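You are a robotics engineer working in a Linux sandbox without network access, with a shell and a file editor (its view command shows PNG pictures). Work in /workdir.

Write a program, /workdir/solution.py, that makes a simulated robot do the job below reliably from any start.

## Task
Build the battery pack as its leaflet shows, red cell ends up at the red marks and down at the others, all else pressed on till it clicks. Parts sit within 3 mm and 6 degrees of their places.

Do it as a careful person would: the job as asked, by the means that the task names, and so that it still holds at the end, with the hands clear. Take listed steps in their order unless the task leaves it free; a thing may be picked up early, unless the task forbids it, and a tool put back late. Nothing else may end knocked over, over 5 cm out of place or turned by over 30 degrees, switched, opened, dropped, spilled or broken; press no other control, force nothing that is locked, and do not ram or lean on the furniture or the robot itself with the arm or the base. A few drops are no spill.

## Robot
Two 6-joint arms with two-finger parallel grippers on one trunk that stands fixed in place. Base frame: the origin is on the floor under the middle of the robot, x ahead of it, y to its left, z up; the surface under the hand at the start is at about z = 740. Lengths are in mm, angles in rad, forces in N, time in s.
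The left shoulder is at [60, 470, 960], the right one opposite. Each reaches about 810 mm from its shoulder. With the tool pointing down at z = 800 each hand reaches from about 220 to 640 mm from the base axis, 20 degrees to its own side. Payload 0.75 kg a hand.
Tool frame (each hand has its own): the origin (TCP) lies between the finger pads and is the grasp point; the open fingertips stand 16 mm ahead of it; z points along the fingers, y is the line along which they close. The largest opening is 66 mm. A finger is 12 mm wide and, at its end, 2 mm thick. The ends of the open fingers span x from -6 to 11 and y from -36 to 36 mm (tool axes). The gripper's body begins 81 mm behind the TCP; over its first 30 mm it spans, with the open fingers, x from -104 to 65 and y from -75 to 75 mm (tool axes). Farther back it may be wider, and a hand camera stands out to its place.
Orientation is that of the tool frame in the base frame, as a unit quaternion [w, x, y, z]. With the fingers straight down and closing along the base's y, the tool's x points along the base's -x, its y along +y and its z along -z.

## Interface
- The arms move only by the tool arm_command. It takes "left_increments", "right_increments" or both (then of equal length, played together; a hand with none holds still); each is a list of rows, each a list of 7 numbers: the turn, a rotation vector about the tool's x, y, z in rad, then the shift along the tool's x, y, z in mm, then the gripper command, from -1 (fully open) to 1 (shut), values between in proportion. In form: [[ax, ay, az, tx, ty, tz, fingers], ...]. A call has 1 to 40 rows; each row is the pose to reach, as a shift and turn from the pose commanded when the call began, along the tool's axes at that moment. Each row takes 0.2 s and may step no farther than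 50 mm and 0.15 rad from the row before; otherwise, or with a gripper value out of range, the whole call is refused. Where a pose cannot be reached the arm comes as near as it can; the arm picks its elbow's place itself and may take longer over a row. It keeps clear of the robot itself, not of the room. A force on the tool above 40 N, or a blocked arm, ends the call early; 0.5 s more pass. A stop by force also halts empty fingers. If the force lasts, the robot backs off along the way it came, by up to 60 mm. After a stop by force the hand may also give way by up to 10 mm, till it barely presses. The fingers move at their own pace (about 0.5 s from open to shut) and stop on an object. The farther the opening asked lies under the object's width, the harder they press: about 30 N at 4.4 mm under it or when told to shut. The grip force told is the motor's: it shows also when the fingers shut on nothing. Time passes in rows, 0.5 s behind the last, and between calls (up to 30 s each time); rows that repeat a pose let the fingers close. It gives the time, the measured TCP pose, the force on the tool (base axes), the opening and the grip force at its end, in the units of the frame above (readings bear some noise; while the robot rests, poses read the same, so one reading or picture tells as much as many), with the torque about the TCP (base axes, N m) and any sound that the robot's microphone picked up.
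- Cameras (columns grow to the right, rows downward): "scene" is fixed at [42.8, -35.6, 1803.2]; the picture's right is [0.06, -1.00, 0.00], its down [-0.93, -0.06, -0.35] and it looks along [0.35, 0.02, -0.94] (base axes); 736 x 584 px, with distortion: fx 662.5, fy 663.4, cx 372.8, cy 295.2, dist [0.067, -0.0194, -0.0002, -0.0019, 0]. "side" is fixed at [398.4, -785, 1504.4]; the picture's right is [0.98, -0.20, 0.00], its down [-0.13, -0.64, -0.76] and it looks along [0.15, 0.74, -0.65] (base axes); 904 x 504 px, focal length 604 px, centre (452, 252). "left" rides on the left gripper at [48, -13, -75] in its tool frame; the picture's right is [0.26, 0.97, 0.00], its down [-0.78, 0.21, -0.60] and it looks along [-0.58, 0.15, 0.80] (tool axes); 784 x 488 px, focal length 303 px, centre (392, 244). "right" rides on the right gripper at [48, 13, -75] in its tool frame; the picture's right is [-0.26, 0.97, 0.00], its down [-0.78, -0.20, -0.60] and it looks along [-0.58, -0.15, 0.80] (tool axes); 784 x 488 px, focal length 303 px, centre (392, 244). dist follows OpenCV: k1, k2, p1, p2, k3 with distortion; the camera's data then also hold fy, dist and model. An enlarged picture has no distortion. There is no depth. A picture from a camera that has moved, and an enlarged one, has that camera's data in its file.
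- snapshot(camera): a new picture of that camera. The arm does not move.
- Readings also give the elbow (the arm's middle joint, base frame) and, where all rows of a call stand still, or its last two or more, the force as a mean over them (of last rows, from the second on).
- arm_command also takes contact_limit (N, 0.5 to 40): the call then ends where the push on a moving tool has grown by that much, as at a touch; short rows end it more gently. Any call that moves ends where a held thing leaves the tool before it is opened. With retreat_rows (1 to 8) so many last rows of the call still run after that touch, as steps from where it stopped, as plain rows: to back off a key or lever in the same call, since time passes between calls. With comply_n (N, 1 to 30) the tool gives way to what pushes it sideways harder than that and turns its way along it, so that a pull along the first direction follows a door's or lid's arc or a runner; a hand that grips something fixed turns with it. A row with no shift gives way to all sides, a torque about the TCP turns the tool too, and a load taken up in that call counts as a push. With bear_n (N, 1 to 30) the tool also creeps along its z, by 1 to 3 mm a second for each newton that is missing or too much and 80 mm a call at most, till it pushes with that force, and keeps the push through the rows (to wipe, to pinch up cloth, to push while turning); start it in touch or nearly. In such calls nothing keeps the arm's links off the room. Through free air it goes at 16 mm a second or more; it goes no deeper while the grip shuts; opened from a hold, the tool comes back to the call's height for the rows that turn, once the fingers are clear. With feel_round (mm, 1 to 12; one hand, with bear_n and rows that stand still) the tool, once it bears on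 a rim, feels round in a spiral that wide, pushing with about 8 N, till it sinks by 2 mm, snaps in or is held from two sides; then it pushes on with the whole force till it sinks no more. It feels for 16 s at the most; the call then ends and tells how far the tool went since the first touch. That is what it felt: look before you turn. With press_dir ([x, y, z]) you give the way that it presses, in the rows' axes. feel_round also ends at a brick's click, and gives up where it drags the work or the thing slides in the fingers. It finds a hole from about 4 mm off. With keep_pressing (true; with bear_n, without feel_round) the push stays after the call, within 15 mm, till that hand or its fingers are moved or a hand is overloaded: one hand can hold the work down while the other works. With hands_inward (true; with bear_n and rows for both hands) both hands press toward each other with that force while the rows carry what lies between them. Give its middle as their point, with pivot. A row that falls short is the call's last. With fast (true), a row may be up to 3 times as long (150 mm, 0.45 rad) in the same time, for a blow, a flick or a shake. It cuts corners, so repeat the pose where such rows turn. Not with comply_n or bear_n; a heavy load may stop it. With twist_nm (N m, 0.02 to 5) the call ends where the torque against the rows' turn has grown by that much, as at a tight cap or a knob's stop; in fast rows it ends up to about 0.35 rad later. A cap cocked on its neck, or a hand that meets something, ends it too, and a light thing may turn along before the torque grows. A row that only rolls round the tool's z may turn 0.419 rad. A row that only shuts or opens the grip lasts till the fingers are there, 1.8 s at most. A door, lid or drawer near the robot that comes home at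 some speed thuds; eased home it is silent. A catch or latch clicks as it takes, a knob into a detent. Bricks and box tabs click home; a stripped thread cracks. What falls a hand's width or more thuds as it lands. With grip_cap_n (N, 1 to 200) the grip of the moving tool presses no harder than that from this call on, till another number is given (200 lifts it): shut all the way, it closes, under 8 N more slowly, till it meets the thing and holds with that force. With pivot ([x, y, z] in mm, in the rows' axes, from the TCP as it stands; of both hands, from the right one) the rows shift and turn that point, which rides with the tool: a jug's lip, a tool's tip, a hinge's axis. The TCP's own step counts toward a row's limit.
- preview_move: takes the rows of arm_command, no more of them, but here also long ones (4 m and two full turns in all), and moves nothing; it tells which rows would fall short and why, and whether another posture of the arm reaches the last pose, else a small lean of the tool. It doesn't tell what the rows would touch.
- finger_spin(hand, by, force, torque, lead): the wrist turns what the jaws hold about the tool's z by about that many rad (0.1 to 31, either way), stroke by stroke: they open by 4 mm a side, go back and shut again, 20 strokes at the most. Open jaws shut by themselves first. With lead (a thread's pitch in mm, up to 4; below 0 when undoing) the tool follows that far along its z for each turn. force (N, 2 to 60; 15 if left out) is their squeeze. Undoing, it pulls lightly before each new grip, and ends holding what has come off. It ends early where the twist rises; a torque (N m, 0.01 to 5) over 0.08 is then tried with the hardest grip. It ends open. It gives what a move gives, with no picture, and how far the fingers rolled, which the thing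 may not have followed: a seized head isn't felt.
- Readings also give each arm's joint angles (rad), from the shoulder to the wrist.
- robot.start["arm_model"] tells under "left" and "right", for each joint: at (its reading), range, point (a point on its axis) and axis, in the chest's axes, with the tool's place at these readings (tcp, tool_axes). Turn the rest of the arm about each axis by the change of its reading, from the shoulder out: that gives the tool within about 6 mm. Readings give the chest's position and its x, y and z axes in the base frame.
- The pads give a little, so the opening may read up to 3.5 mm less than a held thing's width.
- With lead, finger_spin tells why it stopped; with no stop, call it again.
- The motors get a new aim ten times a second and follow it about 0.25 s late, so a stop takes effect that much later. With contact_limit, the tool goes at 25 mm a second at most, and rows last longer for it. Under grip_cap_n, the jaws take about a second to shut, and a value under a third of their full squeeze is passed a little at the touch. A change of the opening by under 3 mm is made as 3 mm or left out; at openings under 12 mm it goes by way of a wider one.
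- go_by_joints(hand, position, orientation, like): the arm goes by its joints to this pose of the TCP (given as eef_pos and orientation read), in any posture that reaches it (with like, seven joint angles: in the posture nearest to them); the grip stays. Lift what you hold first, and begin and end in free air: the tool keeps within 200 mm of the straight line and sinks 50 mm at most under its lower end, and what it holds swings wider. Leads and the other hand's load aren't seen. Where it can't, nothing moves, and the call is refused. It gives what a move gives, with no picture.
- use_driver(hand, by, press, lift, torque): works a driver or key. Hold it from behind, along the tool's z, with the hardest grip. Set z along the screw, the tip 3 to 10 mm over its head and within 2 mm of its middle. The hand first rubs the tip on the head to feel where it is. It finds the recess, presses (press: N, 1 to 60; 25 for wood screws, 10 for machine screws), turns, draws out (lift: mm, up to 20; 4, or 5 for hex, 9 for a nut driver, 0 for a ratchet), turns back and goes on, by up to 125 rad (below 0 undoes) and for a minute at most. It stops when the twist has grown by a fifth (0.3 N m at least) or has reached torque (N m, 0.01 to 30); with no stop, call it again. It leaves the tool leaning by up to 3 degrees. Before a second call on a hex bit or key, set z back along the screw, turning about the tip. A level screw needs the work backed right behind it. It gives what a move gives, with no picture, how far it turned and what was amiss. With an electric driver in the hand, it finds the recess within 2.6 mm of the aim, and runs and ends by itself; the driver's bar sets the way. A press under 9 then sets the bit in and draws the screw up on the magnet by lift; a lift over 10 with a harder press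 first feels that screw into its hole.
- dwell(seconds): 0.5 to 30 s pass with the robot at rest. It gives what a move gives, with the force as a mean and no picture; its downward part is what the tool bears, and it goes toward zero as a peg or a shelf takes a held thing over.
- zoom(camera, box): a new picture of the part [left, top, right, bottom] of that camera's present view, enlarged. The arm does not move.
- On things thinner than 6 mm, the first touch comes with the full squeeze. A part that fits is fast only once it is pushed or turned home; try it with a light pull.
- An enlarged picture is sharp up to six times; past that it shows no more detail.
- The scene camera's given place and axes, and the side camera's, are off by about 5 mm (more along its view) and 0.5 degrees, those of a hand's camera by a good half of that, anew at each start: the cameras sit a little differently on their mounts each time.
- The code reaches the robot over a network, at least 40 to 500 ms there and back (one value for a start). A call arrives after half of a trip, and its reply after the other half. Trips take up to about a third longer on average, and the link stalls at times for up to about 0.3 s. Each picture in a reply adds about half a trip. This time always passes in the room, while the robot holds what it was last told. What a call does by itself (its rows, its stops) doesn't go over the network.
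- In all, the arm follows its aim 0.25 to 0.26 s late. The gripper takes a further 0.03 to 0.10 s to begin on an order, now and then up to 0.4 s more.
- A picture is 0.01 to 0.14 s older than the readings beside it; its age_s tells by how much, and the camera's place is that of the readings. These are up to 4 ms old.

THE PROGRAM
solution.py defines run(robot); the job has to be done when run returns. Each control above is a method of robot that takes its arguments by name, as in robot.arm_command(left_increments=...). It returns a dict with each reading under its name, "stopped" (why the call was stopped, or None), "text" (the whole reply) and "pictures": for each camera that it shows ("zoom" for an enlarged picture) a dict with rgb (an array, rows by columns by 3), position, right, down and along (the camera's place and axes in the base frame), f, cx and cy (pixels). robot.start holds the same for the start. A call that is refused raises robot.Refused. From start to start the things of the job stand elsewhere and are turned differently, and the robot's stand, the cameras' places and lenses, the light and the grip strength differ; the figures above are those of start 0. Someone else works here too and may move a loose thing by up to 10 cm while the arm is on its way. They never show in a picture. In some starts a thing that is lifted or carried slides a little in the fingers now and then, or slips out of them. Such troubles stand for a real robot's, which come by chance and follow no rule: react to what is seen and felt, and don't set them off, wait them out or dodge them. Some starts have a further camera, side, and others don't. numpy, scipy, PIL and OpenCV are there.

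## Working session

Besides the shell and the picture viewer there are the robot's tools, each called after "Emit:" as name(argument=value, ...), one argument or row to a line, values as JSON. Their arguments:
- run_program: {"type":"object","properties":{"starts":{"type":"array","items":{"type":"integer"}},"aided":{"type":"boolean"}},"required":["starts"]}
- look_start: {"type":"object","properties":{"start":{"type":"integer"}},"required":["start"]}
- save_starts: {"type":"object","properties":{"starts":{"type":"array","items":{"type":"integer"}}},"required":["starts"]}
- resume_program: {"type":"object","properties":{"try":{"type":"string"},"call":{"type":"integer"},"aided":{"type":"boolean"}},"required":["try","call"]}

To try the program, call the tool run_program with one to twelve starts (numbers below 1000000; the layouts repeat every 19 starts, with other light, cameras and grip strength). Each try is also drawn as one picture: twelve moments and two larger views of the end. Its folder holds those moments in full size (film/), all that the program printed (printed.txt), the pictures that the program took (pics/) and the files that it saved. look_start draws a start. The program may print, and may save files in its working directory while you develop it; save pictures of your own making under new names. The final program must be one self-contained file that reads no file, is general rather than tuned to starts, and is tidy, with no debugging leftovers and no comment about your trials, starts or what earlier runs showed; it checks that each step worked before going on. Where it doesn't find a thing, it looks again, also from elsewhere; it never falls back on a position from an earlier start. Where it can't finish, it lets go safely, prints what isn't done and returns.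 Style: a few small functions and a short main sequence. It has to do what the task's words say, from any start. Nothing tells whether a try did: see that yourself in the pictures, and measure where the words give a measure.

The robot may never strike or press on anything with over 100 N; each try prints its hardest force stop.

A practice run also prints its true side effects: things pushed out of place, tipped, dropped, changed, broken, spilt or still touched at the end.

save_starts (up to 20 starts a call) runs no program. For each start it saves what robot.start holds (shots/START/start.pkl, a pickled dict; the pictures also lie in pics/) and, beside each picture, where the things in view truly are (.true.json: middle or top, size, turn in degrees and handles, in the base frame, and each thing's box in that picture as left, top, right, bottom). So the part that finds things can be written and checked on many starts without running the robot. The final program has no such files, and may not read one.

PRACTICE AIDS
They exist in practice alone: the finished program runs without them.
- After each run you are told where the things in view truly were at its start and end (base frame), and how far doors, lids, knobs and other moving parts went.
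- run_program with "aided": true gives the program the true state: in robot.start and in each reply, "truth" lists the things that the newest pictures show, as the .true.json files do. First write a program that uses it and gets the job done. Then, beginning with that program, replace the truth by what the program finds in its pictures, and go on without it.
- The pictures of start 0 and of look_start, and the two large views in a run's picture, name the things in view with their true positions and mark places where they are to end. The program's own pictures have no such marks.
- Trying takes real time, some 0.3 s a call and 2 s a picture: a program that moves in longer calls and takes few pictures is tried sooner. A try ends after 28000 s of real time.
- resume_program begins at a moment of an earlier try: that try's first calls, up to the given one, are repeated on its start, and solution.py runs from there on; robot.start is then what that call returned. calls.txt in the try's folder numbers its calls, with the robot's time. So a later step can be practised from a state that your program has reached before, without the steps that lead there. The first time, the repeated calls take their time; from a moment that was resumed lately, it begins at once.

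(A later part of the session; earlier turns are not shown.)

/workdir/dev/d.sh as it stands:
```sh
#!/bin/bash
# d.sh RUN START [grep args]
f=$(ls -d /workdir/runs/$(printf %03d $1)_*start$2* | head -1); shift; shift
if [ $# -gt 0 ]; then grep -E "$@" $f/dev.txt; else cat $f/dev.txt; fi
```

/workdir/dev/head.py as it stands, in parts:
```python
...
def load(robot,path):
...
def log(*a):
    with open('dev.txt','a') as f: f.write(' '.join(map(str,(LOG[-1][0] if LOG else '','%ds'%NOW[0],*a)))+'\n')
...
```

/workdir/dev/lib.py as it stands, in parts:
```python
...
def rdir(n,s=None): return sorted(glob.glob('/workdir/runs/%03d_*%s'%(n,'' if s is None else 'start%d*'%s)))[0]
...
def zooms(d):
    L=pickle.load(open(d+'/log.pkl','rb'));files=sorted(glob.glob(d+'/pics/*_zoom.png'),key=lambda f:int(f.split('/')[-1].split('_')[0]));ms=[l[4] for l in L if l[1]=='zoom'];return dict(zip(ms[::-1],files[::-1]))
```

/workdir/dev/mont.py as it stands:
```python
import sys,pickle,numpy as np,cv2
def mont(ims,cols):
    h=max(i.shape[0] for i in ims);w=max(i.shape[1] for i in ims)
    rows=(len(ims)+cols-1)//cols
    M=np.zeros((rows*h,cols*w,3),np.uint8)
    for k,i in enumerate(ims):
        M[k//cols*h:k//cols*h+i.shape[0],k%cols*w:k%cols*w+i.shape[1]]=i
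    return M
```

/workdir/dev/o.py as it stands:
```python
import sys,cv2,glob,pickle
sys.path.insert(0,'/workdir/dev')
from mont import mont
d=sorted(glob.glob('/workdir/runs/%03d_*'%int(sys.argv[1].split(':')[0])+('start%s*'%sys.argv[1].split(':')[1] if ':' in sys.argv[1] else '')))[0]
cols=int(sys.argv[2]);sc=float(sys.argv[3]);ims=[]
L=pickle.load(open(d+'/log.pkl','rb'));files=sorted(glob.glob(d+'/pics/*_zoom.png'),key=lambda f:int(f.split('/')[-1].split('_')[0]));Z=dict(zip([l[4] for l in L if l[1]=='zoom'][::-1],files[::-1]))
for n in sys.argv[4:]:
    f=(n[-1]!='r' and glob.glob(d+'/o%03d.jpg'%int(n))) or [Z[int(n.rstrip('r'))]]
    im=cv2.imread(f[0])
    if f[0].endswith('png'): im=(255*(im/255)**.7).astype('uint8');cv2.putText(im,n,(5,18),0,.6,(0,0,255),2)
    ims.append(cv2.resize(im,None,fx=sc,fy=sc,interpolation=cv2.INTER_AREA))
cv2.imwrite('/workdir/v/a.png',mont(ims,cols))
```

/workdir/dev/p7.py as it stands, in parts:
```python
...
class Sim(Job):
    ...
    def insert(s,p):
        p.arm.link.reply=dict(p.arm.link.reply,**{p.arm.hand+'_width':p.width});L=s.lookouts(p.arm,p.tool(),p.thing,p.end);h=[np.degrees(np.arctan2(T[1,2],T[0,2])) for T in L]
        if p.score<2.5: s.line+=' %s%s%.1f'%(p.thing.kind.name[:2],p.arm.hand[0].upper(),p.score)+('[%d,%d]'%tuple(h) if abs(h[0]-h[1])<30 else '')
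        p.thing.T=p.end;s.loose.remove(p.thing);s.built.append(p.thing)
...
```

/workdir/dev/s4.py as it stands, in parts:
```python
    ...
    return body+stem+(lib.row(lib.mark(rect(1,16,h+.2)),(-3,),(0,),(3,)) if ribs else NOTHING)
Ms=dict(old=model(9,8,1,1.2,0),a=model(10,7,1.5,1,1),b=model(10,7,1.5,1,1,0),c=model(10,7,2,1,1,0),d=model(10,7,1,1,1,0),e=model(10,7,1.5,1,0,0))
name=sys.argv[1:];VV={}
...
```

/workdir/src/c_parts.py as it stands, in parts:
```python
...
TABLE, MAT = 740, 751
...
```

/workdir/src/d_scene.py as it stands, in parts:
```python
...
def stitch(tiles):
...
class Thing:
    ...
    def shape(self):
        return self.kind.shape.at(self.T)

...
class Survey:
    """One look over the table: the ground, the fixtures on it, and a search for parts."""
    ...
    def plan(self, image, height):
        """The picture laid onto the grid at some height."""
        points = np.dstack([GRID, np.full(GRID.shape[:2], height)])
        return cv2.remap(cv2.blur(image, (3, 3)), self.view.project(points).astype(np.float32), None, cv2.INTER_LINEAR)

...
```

```bash
cd /workdir/dev && sed -i 's/e=model(10,7,1.5,1,0,0))/e=model(10,7,1.5,1,0,0),f=model(10,7,1.5,1,0,1),g=model(10,7,1.2,1,0,0),h=model(10,7,1.8,1,0,0),i=model(10,7,1.5,.6,0,0),j=model(10,7,1.5,1.4,0,0),k=model(10,7,2.1,1,0,0))/' s4.py; (python s4.py f g h > o1 2>&1 &); python s4.py i j k > o2 2>&1; sleep 3; cat o1 o2; cd ..; bash d.sh 29 50 | cut -c1-170 | grep -v "lower.*-2[5-9]\.[0-9]\]" | sed -n '/BUILT 1/,$p' | grep -v locate
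```

```text
f q0.653 682:65 687:64 691:64 696:65 700:64 707:60* 712:64* 781:65 787:65 791:60 795:64 812:64 829:64* 837:63 889:39 892:38 908:38 912:38 922:38 929:38* 946:41 718:48 722:43 729:48 815:51 819:51 826:51
g q0.657 682:60 687:61 691:61 696:62 700:61 707:60* 712:63* 781:60 787:59 791:60 795:61 812:62 829:60* 837:61 889:37 892:36 908:38 912:36 922:39 929:37* 946:40 718:47 722:47 729:46 815:50 819:51 826:49
h q0.653 682:65 687:62 691:61 696:63 700:61 707:59* 712:64* 781:65 787:61 791:62 795:63 812:63 829:60* 837:62 889:42 892:40 908:43 912:40 922:44 929:39* 946:42 718:47 722:51 729:50 815:53 819:54 826:57
i q0.669 682:68 687:62 691:61 696:68 700:65 707:60* 712:65* 781:68 787:63 791:63 795:67 812:63 829:62* 837:61 889:40 892:38 908:41 912:39 922:41 929:39* 946:41 718:49 722:49 729:49 815:52 819:53 826:54
j q0.664 682:62 687:61 691:61 696:64 700:62 707:62* 712:60* 781:61 787:61 791:61 795:60 812:65 829:61* 837:62 889:40 892:38 908:41 912:38 922:41 929:38* 946:41 718:46 722:48 729:49 815:50 819:52 826:51
k q0.604 682:65 687:63 691:62 696:64 700:62 707:59* 712:64* 781:64 787:62 791:62 795:67 812:65 829:62* 837:62 889:43 892:44 908:47 912:41 922:47 929:41* 946:42 718:49 722:49 729:54 815:55 819:56 826:59
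151 206s BUILT 1 cell
168 229s    lower 7 [-0.2  0.2  0.6] [ 0.7  0.2 -0.5] [-2.5, -1.4, 2.7]
171 234s TAKEN board right final 7.0 w 21 20.4 lean30 head91 camup tiltY-0 [ 467. -220.  762.] -> lean30 head90 camup tiltY0 [511. -28. 821.] tip [-2.5  0.   6.6]
181 247s   sight q0.74 part [ 0.1  1.1  0.5  0.7  0.3 -0.3] pack [ 0.1 -0.6  0.2 -0.1 -0.2  0.1] [181, 177, 180]
191 261s    lower 10 [ 0.2 -0.6 -0.8] [-1.8 -0.7 -5.8] [-0.5, -1.7, 6.5]
193 261s   sight q0.75 part [-0.3 -0.2 -0.1 -0.1 -0.1  0.4] pack [ 0.  -0.1  0.1 -0.2 -0.   0.4] [193, 192]
201 273s    heard  snap
202 274s    press 9 F 21.3 miss [ 0.7 -1.1 -0.6] [-0.6 -0.1  0.1]
208 280s   sight q0.74 part [-0.1  0.7  0.3  0.3 -0.1  0.2] pack [ 0.   0.3  0.4 -0.5 -0.1 -0. ] [208, 207]
208 280s   inspect True [-0.4 -0.2 -0.1] [-0.   0.5  0.2]
208 280s BUILT 2 board
224 304s    lower 6 [-0.1 -0.1 -0.3] [0.5 1.5 0.1] [-2.9, -4.3, 3.1]
227 309s TAKEN fuse right final 5.4 w 19.0 17.8 lean30 head-1 camdn tiltY-0 [323. -64. 756.] -> lean60 head1 camup tiltY0 [510.   6. 833.] tip [-0.  -0.3  7.2]
227 309s refused go_by_joints it found no way there; nothing moved
235 321s   sight q0.65 part [ 0.2 -4.8  0.8  2.6 -0.9  0.6] pack [ 0.1  0.2 -0.  -0.4  0.1  1. ] [236, 235]
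239 327s    lower 4 [-0.8  0.6 -1.1] [ -0.2   1.  -16.4] [-3.0, -5.0, 1.8]
241 327s   sight q0.77 part [-0.1  0.7  0.2 -0.   0.1  0.1] pack [ 0.   0.1  0.  -0.1  0.2 -0. ] [242, 241]
247 336s    lower 6 [-0.7  0.1 -1.6] [-1.1 -0.2 -7.4] [-3.4, -3.9, 4.6]
249 336s   sight q0.70 part [ 0.2 -0.1  0.1 -0.   0.4  0.4] pack [-0.1 -0.  -0.1  0.2  0.7  0. ] [250, 249]
267 356s    heard  snap
268 357s    press 19 F 21.4 miss [-0.9 -0.4 -1.9] [ 0.2 -0.3  0.5]
274 364s   sight q0.64 part [ 1.2 -0.7  0.9  0.2  0.3  0.1] pack [ 0.1 -0.1  0.1  0.3  0.5 -0.2] [275, 274]
274 364s   inspect True [-0.6 -1.1  0.8] [-0.   0.1  0.3]
274 364s BUILT 3 fuse
294 391s    lower 8 [ 0.1 -0.2  0.5] [1.1 1.3 2.1] [-5.8, -8.5, 2.3]
297 396s TAKEN terminal block right final 6.5 w 30 28.8 lean30 head151 camdn tiltY-0 [311.  25. 759.] -> lean30 head91 camdn tiltY0 [510. -27. 833.] tip [-3.3  0.   4.2]
306 406s   sight q0.82 part [-0.2 -0.3  0.2  0.6  0.7  0.1] pack [ 0.1  0.1 -0.   0.7 -0.5  0.8] [307, 306]
308 411s    lower 2 [0.1 0.3 0. ] [ -0.   -0.6 -20. ] [0.9, 0.0, 3.4]
310 411s   sight q0.79 part [ 0.2  0.1  0.   0.1  0.1 -0.2] pack [-0.1  0.  -0.  -0.   0.  -0.2] [311, 310]
316 419s    lower 6 [0.  0.1 0.5] [-0.   0.7 -7.5] [-7.3, -5.4, 2.9]
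318 419s   sight q0.77 part [ 0.1  0.1  0.4 -0.   0.1  0.3] pack [ 0.   0.   0.  -0.1 -0.6  0.1] [319, 318]
326 429s    heard  snap
327 430s    press 9 F 24.7 miss [-0.5 -0.  -0.1] [-0.3 -0.3  0. ]
333 437s   sight q0.76 part [ 0.3 -0.3 -0.1  0.1  0.4 -0.2] pack [ 0.1 -0.2 -0.1  0.3  0.5 -0.3] [334, 333]
333 437s   inspect True [ 0.1  0.3 -0.1] [-0.  -0.1  0.1]
333 437s BUILT 4 terminal block
351 462s    lower 7 [-0.1 -0.8 -0.2] [ 0.1 -0.   0.7] [-2.4, 1.1, 3.1]
354 468s TAKEN gauge left relay 4.5 w 24 23.0 lean0 head-159 camside tiltY-0 [617. 292. 759.] -> lean1 head-90 camside tiltY-0 [350.  98. 759.] tip [-6.4 -0.  10.6]
372 489s    lower 15 [ 0.3 -0.2 -0.6] [ 0.8  0.5 -1. ] [-6.5, 6.8, 16.7]
376 497s LAID gauge [349.1  91.5 759. ]
386 513s    lower 4 [ 0.5 -0.1  0.1] [  0.4   2.3 -26. ] [-2.1, -2.4, 2.4]
393 519s    lower 6 [-0.1  0.  -0. ] [ 0.8  0.8 -0.6] [-4.7, -7.9, 5.4]
396 525s TAKEN gauge right final 6.5 w 24 23.0 lean30 head90 camup tiltY0 [349.  97. 759.] -> lean60 head91 camdn tiltY-0 [512. -61. 833.] tip [-3.8  0.   7.9]
403 535s   sight q0.73 part [ 0.9 -0.1 -0.2  0.9 -1.  -0.1] pack [ 0.2 -0.1  0.2  0.1 -0.   0.5] [404, 403]
406 541s    lower 3 [-0.2 -0.1  0.5] [  0.   -0.2 -18.4] [-6.5, -4.4, 2.9]
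408 541s   sight q0.77 part [-0.1 -0.1 -0.5 -0.4 -1.1 -0.1] pack [-0.   0.2 -0.2 -0.5 -0.8  0.1] [409, 408]
416 551s    lower 8 [-0.1  0.7  0.5] [-0.2 -0.3 -7.3] [-3.9, -3.0, 5.2]
418 551s   sight q0.74 part [ 0.2 -0.2 -0.4  0.3  0.4 -0.3] pack [ 0.2 -0.2  0.2  0.3  1.  -0.1] [419, 418]
427 562s    heard  snap
428 564s    press 10 F 23.9 miss [-0.9  0.4  0.8] [-0.1  0.1  0.4]
434 570s   sight q0.63 part [ 0.3  0.1 -0.6 -0.1  0.5 -0. ] pack [-0.3  0.1  0.   0.3  0.5 -0.1] [435, 434]
434 570s   inspect True [-0.   0.5 -0.6] [ 0.1 -0.5 -0. ]
434 570s BUILT 5 gauge
455 599s    lower 9 [-1.4  2.2 -0.9] [-1.2 -1.  -0.3] [0.8, 1.0, 2.6]
458 605s TAKEN lid right final 6.5 w 54 53.1 lean29 head-94 camup tiltY0 [ 542. -305.  751.] -> lean29 head91 camup tiltY-0 [511. -26. 795.] tip [-1.9 -0.  40.2]
458 605s refused go_by_joints it found no way there; nothing moved
460 608s refused go_by_joints it found no way there; nothing moved
470 622s   sight q0.68 part [-0.4 -0.6 -0.6  0.8 -1.7 -0.6] pack [ 0.1 -0.2 -0.3 -0.4 -0.  -1.1] [473, 469, 472]
473 629s    lower 3 [ 0.3 -0.3 -0.3] [  0.6  -0.4 -40.6] [0.8, 1.0, 2.9]
478 634s   sight q0.66 part [ 0.1 -0.  -0.1 -0.3  0.4 -0.1] pack [ 0.  -0.2 -0.3 -0.1 -0.2 -1.5] [481, 477, 480]
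485 645s    lower 2 [ 0.2 -0.4  0. ] [  0.1   0.6 -15.6] [0.7, 0.4, 3.0]
490 650s   sight q0.41 part [-0.  -0.2  0.   0.   0.2  0.1] pack [ 0.3  0.3  0.5 -0.6  0.7  1.8] [493, 489, 492]
495 659s   sight q0.66 part [-0.   0.1  0.  -0.2 -0.1 -0.1] pack [-0.3 -0.9 -0.4  0.2 -0.6 -1.3] [498, 494, 497]
503 671s    lower 8 [ 0.3 -1.2 -0.2] [ 1.1  0.8 -4.8] [2.6, 1.7, 1.8]
505 671s   sight q0.65 part [ 0.2 -0.2 -0.1 -0.1 -0.3  0.1] pack [-0.2  1.   1.9  2.1 -0.3  2. ] [508, 507]
512 681s   sight q0.38 part [-0.2  0.2  0.1  0.2  0.3  0.5] pack [-0.  -0.9 -2.4 -3.3 -1.5 -0.8] [515, 511, 514]
517 690s   sight q0.43 part [-0.5  0.   0.2  0.4  0.1  0.3] pack [ 0.3  0.6  0.6 -0.4  0.6  2. ] [520, 516, 519]
517 690s insert SETBACK the lid is not seen in the fingers
517 690s fit SETBACK the lid is not seen in the fingers
536 720s    lower 10 [-0.1 -0.1 -0.7] [ -0.6  -0.5 -11. ] [0.6, 2.1, 13.0]
540 727s LAID lid [ 458.6 -279.4  781.1]
559 730s STOCK holder [  0.    0.  -89.3] [509.1 -27.6 751. ] li[ 462 -283  783] bu[443 -59 758] bu[387  17 758]
571 761s    lower 5 [-0.1 -0.2  0.1] [  0.5   0.4 -27. ] [-1.3, 0.0, 3.3]
578 768s    lower 6 [-0.9  0.9  0.1] [-0.7 -0.8  0.1] [-2.3, -1.3, 1.9]
581 774s TAKEN lid right final 6.3 w 54 53.1 lean30 head-140 camup tiltY11 [ 453. -276.  754.] -> lean29 head91 camup tiltY-0 [509. -28. 795.] tip [-1.5  0.  41.1]
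591 788s   sight q0.69 part [ 0.  -0.4 -0.1  0.8 -1.4 -0.2] pack [ 0.1 -0.3 -0.4 -0.1 -0.6 -0.8] [594, 590, 593]
593 793s    lower 2 [ 0.6 -0.9  0.1] [ -0.9   0.9 -41.1] [0.6, 0.5, 1.7]
598 798s   sight q0.48 part [ 0.2 -0.7  0.  -0.1  0.1 -0.7] pack [-0.1  0.1 -0.3  0.3 -0.2 -0.7] [601, 597, 600]
607 811s    lower 2 [ 0.2 -0.   0. ] [  0.1   0.6 -15.5] [0.6, 0.5, 2.4]
612 816s   sight q0.44 part [-0.1  0.5 -0.1 -0.2  0.3  0.3] pack [ 0.3  0.   0.5 -0.9  0.7  0.6] [615, 611, 614]
617 824s   sight q0.66 part [ 0.   0.8  0.1 -0.3  0.4  0.1] pack [-0.1 -0.9 -0.3  0.1 -0.3 -0.7] [620, 616, 619]
626 836s    lower 9 [ 0.4 -1.4 -0.6] [ 0.7 -0.2 -3. ] [2.1, 0.2, 2.6]
628 836s   sight q0.66 part [ 0.2 -0.1 -0.1  0.1 -0.2 -0.2] pack [-0.2  1.  -0.3 -1.1 -0.3  1.6] [631, 630]
633 844s    heard  snap
634 845s    press 6 F 15.1 miss [ 0.1 -0.5 -1.1] [-1.1 -0.4  1.1]
640 852s   sight q0.63 part [ 0.4  0.1  0.9  0.7  0.7 -0.4] pack [ 0.  -0.   0.1  0.4  1.2 -0. ] [643, 642]
640 852s   inspect True [-0.1  0.4  0.8] [ 0.2  0.2 -0.4]
640 852s BUILT 6 lid
660 879s    lower 8 [-0.2 -0.3 -0.3] [ 1.6 -0.2  0.2] [-3.5, -4.8, 2.3]
663 885s TAKEN button right relay 3.3 w 22 20.9 lean22 head23 camdn tiltY0 [443. -59. 758.] -> lean22 head90 camdn tiltY0 [350.  80. 758.] tip [-2.9  0.   3.4]
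681 906s    lower 15 [-0.9  0.5 -0.1] [-0.8 -2.7 -3.4] [-1.2, -2.1, 11.6]
685 914s LAID button [350.8  82.7 758. ]
704 938s    lower 8 [ 0.5  1.  -0.6] [-0.3  0.2  0.1] [-3.1, 2.3, 4.0]
707 944s TAKEN button left final 5.3 w 22 20.9 lean46 head-90 camdn tiltY0 [351.  82. 758.] -> lean44 head-90 camup tiltY0 [508.  27. 852.] tip [-2.  -0.   4.6]
707 944s refused go_by_joints it found no way there; nothing moved
714 954s   sight q0.64 part [ 2.8 -1.1  1.3 -0.8  0.5  1.1] pack [ 0.5 -0.   1.  -0.  -0.4 -0.7] [718, 717]
716 957s    lower 2 [ 0.1 -0.  -0.1] [ -0.5  -0.3 -18.9] [2.0, -1.4, 4.0]
718 957s   sight q0.64 part [ 0.3 -0.2  0.1  0.1 -0.4 -0.1] pack [-0.  -0.  -0.   0.4 -0.2  0.1] [722, 721]
723 964s    lower 5 [-0.2  0.1 -0.2] [ 0.1 -0.4 -7.4] [1.7, -0.2, 3.3]
725 964s   sight q0.61 part [-0.4  0.3  0.1 -0.2 -0.   0. ] pack [-0.   0.2  0.  -0.1 -0.  -0. ] [729, 728]
732 973s    heard  snap
733 974s    press 8 F 18.2 miss [ 0.9  0.  -0.5] [-0.7  0.1 -0.8]
739 980s   sight q0.70 part [ 1.  -0.2  0.1  0.3 -0.3  1.2] pack [ 0.1 -0.2 -0.2  0.4 -0.4  0.1] [743, 742]
739 980s   inspect True [0.  0.9 0.3] [-0.2  0.   1.1]
739 980s BUILT 7 button
760 1008s    lower 8 [-1.5  1.  -0.4] [ 0.  -0.4  0.1] [-0.3, -0.9, 3.3]
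763 1014s TAKEN button right relay 3.3 w 17 16.0 lean16 head28 camup tiltY-0 [387.  17. 758.] -> lean17 head0 camup tiltY-0 [ 398. -124.  758.] tip [-3.2 -1.3  0.5]
782 1036s    lower 16 [-0.6  0.7 -0.1] [-1.4 -1.1 -0.3] [-3.1, -3.1, 13.6]
786 1043s LAID button [ 399.4 -122.9  758. ]
802 1063s    lower 6 [-0.2 -0.5  0. ] [1.6 0.8 0.8] [-2.8, -2.7, 4.1]
805 1068s TAKEN button right final 5.3 w 22 20.9 lean38 head90 camdn tiltY0 [ 399. -122.  758.] -> lean52 head91 camup tiltY-0 [509. -82. 852.] tip [-1.1  0.   6.3]
811 1078s   sight q0.61 part [-2.5  0.1 -0.2  0.2 -0.5 -0.6] pack [-0.3 -0.  -0.2 -0.1 -0.3 -0.9] [815, 814]
813 1083s    lower 2 [ 0.   0.3 -0. ] [ -0.5   0.2 -18.3] [-0.9, 0.2, 3.7]
815 1083s   sight q0.66 part [-0.1  0.   0.   0.2 -0.1 -0.3] pack [ 0.  -0.1 -0.   0.2 -0.2  0.2] [819, 818]
820 1090s    lower 5 [ 0.2  0.1 -0.2] [ 0.3  0.4 -7. ] [-1.2, 0.1, 1.9]
822 1090s   sight q0.63 part [-0.3  0.1  0.1  0.4 -0.1  0.3] pack [-0.1  0.   0.2  0.1  0.   0.1] [826, 825]
830 1100s    heard  snap
831 1101s    press 9 F 16.7 miss [-0.9 -0.4  0.2] [-0.4  0.8 -0.7]
837 1107s   sight q0.72 part [ 2.4  0.2 -0.2  0.4 -0.2  1.1] pack [ 0.1  0.1 -0.1  0.5  0.2 -0.2] [841, 840]
837 1107s   inspect True [ 0.1 -2.3 -0.1] [-0.3 -0.   1.4]
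837 1107s BUILT 8 button
```

```bash
cd /workdir && python dev/o.py 29:50 3 .62 493 489 492 508 507 498 515 511 514
```

```text
(no output)
```

View /workdir/v/a.png

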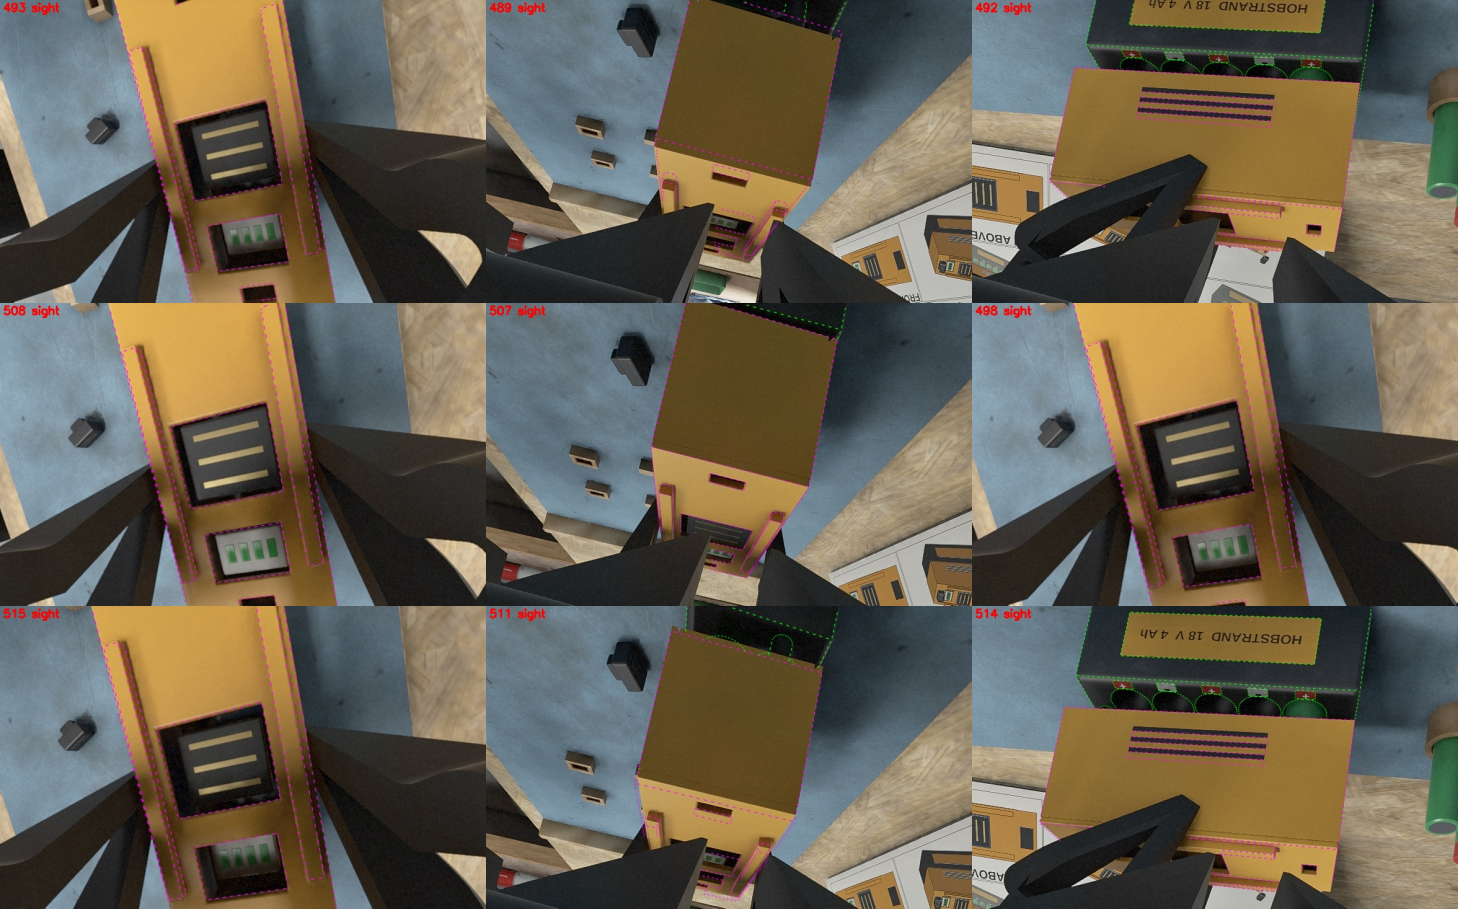

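```bash
cd /workdir/dev && python - <<'E'
from lib import *
L=pickle.load(open(rdir(29,50)+'/log.pkl','rb'))
for n,name,k,r,m in L:
    if 478<=n<=517 and 't' in r: print(n,m,name[:6],list(k)[0][:5],k.get('hand',''),r['t'],r['right_eef_pos'],r['left_eef_pos'])
E
```

```text
479 482 arm_co right  639.2 [512.5, -36.2, 884.9] [513.3, 85.1, 906.5]
480 483 arm_co right  640.2 [513.4, -36.7, 881.2] [513.3, 85.1, 906.5]
481 484 arm_co right  641.2 [512.8, -37.2, 879.6] [513.4, 85.0, 906.6]
482 485 arm_co right  642.2 [512.9, -37.4, 878.6] [513.4, 85.0, 906.6]
483 486 arm_co right  643.2 [512.3, -37.7, 875.4] [513.5, 84.9, 906.6]
484 487 arm_co right  644.3 [513.6, -37.5, 869.9] [513.5, 84.9, 906.6]
485 488 arm_co right  645.3 [512.3, -37.4, 862.3] [513.5, 84.9, 906.5]
487 490 go_by_ hand left 649.1 [511.8, -37.6, 860.8] [373.2, 12.2, 928.3]
488 491 dwell secon  650.4 [511.7, -37.6, 860.4] [373.0, 12.6, 928.6]
492 495 go_by_ hand left 658.0 [511.4, -37.5, 858.6] [513.2, 86.1, 906.0]
493 496 dwell secon  659.3 [511.3, -37.5, 858.4] [513.3, 85.9, 906.2]
496 499 arm_co right  664.4 [511.2, -37.5, 856.5] [513.7, 85.6, 906.4]
497 500 arm_co right  665.4 [512.7, -36.8, 856.2] [513.7, 85.6, 906.6]
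498 501 arm_co right  666.5 [513.1, -36.6, 856.0] [513.8, 85.6, 906.6]
499 502 arm_co right  667.5 [513.2, -36.5, 855.3] [513.8, 85.6, 906.6]
500 503 arm_co right  668.5 [513.1, -36.5, 855.1] [513.8, 85.5, 906.6]
501 504 arm_co right  669.6 [512.6, -36.4, 854.8] [513.9, 85.5, 906.6]
502 505 arm_co right  670.6 [511.3, -37.2, 852.7] [513.9, 85.5, 906.5]
503 506 arm_co right  671.6 [511.3, -37.4, 852.2] [514.0, 85.4, 906.5]
506 509 arm_co right  675.4 [511.0, -37.6, 851.2] [514.0, 85.4, 906.4]
507 510 arm_co right  676.6 [509.5, -38.9, 859.9] [514.1, 85.4, 906.3]
509 512 go_by_ hand left 680.3 [510.2, -38.2, 862.6] [372.5, 12.1, 928.5]
510 513 dwell secon  681.6 [510.4, -38.4, 863.1] [372.5, 12.2, 928.8]
514 517 go_by_ hand left 689.3 [510.8, -37.8, 866.2] [512.6, 85.4, 906.3]
515 518 dwell secon  690.6 [510.9, -37.8, 866.6] [512.7, 85.2, 906.6]
```

```bash
cd /workdir/dev && cat > s5.py <<'E'
from lib import *
d=rdir(int(sys.argv[1]),int(sys.argv[2]));n=int(sys.argv[3])
S=pickle.load(open(d+'/state%d.pkl'%n,'rb'));L=pickle.load(open(d+'/log.pkl','rb'));Zs=zooms(d)
ms=[]
for l in L[::-1]:
    if l[0]>n: continue
    if l[1]!='zoom': break
    ms.append(l[4])
tiles=[]
for m in ms[::-1]:
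    p=json.load(open(Zs[m][:-4]+'.json'));p['rgb']=cv2.imread(Zs[m])[:,:,::-1].copy();tiles.append(p)
sv=Survey(stitch(tiles),S['correction']);im=sv.plan(sv.view.rgb,MAT+5)[::-1,::-1,::-1];im=(255*(im/255)**.7).astype(np.uint8)
im=cv2.resize(im,None,fx=3,fy=3,interpolation=cv2.INTER_CUBIC)
h=cv2.resize(sv.fixed[::-1,::-1],None,fx=3,fy=3,interpolation=cv2.INTER_NEAREST);e=cv2.morphologyEx(h,cv2.MORPH_GRADIENT,np.ones((2,2)))>5;im[e]=(255,0,255)
cv2.imwrite('/workdir/v/a.png',im[150:850,150:1450])
E
python s5.py 29 35 570
```

```text
(no output)
```

View /workdir/v/a.png

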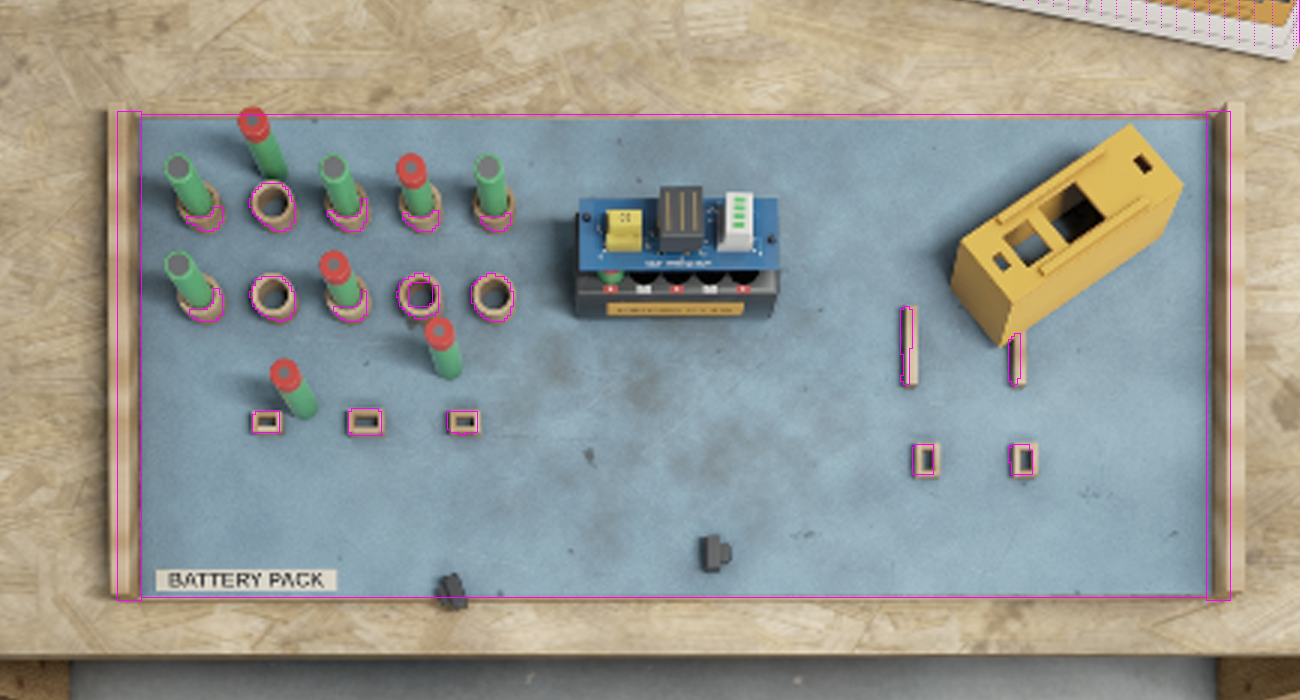

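```bash
cd /workdir && bash d.sh 29 32 | cut -c1-170 | sed -n '/BUILT 3/,$p' | grep -v "^ \|Trace\|fit SET"; bash d.sh 29 56 | cut -c1-170 | sed -n '/BUILT 4/,$p' | grep -v "^ \|Trace\|fit SET"
```

```text
269 305s BUILT 3 fuse
269 305s take SETBACK the terminal block is out of reach
291 315s STOCK holder [  0.    0.  -88.8] [504.6 -27.1 751. ] li[ 577 -183  778] te[591  48 765] ga[348 -62 759] bu[ 505 -289  758] bu[274  16 748]
294 328s   locate terminal block q0.93 [592.7  48.7 764.8] moved [-0.5  1.1 -0.1  1.7  0.3 -0.7] [294]
298 334s    lower 3 [-0.2 -0.4  0.1] [  3.2  -1.5 -22.7] [-5.6, 2.5, 3.2]
302 337s    lower 3 [ 1.4  0.7 -1.3] [ -2.1   2.8 -15.9] [1.5, -0.5, 11.1]
302 337s take SETBACK the fingers do not get down to the terminal block
326 348s STOCK holder [  0.   -0.  -88.8] [504.6 -27.1 751. ] li[ 577 -183  778] te[591  48 765] ga[348 -62 759] bu[ 505 -289  758] bu[274  16 748]
329 362s   locate terminal block q0.98 [592.2  49.  765.4] moved [-0.5  0.9 -0.1  1.2  0.6 -0.1] [329]
334 368s    lower 4 [-0.1 -0.4 -0.2] [  1.7  -0.6 -24.9] [-7.2, 4.0, 5.1]
336 370s    lower 1 [ 0.7  0.6 -0.7] [ -2.3   2.3 -28.1] [-10.5, 6.6, 13.6]
336 370s take SETBACK the fingers do not get down to the terminal block
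359 380s STOCK holder [  0.    0.  -88.8] [504.6 -27.1 751. ] li[ 577 -183  777] te[591  48 765] ga[348 -62 759] bu[ 505 -289  758] bu[274  16 748]
363 394s   locate terminal block q0.92 [592.2  49.1 764.8] moved [-0.3  1.   0.1  1.1  0.8 -0.6] [363]
368 401s    lower 4 [ 0.3  1.  -0.5] [ -0.5  -0.1 -27.5] [2.9, -1.9, 2.3]
371 403s    lower 2 [ 1.3  0.4 -0.9] [ -0.6   3.1 -22.8] [-8.9, 4.4, 12.7]
371 403s take SETBACK the fingers do not get down to the terminal block
<run_path>.Setback: too many setbacks

352 376s BUILT 4 terminal block
357 385s   locate gauge q0.97 [603.4 171.4 761.5] moved [-1.   1.3  0.2 -1.  -3.5  2.5] [357]
362 392s    lower 4 [-0.2 -0.1 -0.4] [ -0.3  -1.6 -27.9] [2.4, -1.6, 2.4]
370 398s    lower 7 [ 0.3 -0.4  0. ] [ 1.5 -0.7  1.5] [-11.7, 6.0, 2.1]
371 399s take SETBACK the gauge is not in the fingers
393 408s STOCK holder [  0.    0.  -89.4] [511.1 -30.6 751. ] li[354 -53 781] ga[679 154 748] bu[ 565 -232  758] bu[ 329 -146  758]
396 420s   locate gauge q0.84 [677.  149.5 748.8] moved [ 0.1 -1.7  0.6 -2.2 -4.4  0.7] [396]
401 427s    lower 4 [-0.3 -0.4 -0. ] [  2.2  -0.9 -28.5] [-7.3, 4.1, 3.6]
413 436s    lower 11 [ 1.5  1.1 -1.1] [-2.9  1.3 -3.8] [-3.0, 0.3, 12.2]
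413 436s take SETBACK the fingers do not get down to the gauge
436 447s STOCK holder [ -0.   -0.  -89.4] [511.1 -30.6 751. ] li[354 -53 781] ga[679 154 748] bu[ 565 -232  758] bu[ 329 -146  758]
439 459s   locate gauge q0.78 [678.  149.4 748.4] moved [ 0.3 -0.7  0.8 -1.2 -4.5  0.3] [439]
445 466s    lower 5 [0.3 0.6 0.2] [  0.1   2.3 -29.4] [0.9, -0.8, 1.5]
451 471s    lower 5 [ 1.   0.5 -0.8] [-1.9  0.3 -8.8] [-11.0, 5.9, 7.6]
451 471s take SETBACK the fingers do not get down to the gauge
474 481s STOCK holder [  0.    0.  -89.4] [511.1 -30.6 751. ] li[354 -53 781] ga[679 154 748] bu[ 565 -232  758] bu[ 329 -146  758]
477 492s   locate gauge q0.84 [676.9 149.9 748.6] moved [ 0.2 -1.7  0.6 -2.3 -4.   0.5] [477]
482 499s    lower 4 [-0.2 -0.   0.1] [  2.3  -0.3 -29.1] [-6.8, 4.9, 3.0]
491 506s    lower 8 [1.4 1.6 0.6] [ 0.4  2.4 -5.8] [-6.6, 0.5, 11.5]
491 506s take SETBACK the fingers do not get down to the gauge
<run_path>.Setback: too many setbacks
```

```bash
cd /workdir && ls runs/029_start56/film runs/029_start32/film; python - <<'E'
import cv2,glob,sys
sys.path.insert(0,'dev')
from mont import mont
ims=[]
for s in (32,56):
    fs=sorted(glob.glob('runs/029_start%d/film/*'%s))
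    for f in fs[-2:]:
        im=cv2.imread(f);print(f,im.shape);ims.append(cv2.resize(im,None,fx=750/im.shape[1],fy=750/im.shape[1],interpolation=cv2.INTER_AREA))
cv2.imwrite('v/a.png',mont(ims,2))
E
```

```text
runs/029_start32/film:
00_0s.png
01_25s.png
02_42s.png
03_68s.png
04_91s.png
05_127s.png
06_151s.png
07_189s.png
08_240s.png
09_300s.png
10_349s.png
11_403s.png

runs/029_start56/film:
00_0s.png
01_26s.png
02_51s.png
03_82s.png
04_106s.png
05_142s.png
06_176s.png
07_219s.png
08_273s.png
09_356s.png
10_431s.png
11_507s.png
runs/029_start32/film/10_349s.png (400, 640, 3)
runs/029_start32/film/11_403s.png (400, 640, 3)
runs/029_start56/film/10_431s.png (400, 640, 3)
runs/029_start56/film/11_507s.png (400, 640, 3)
```

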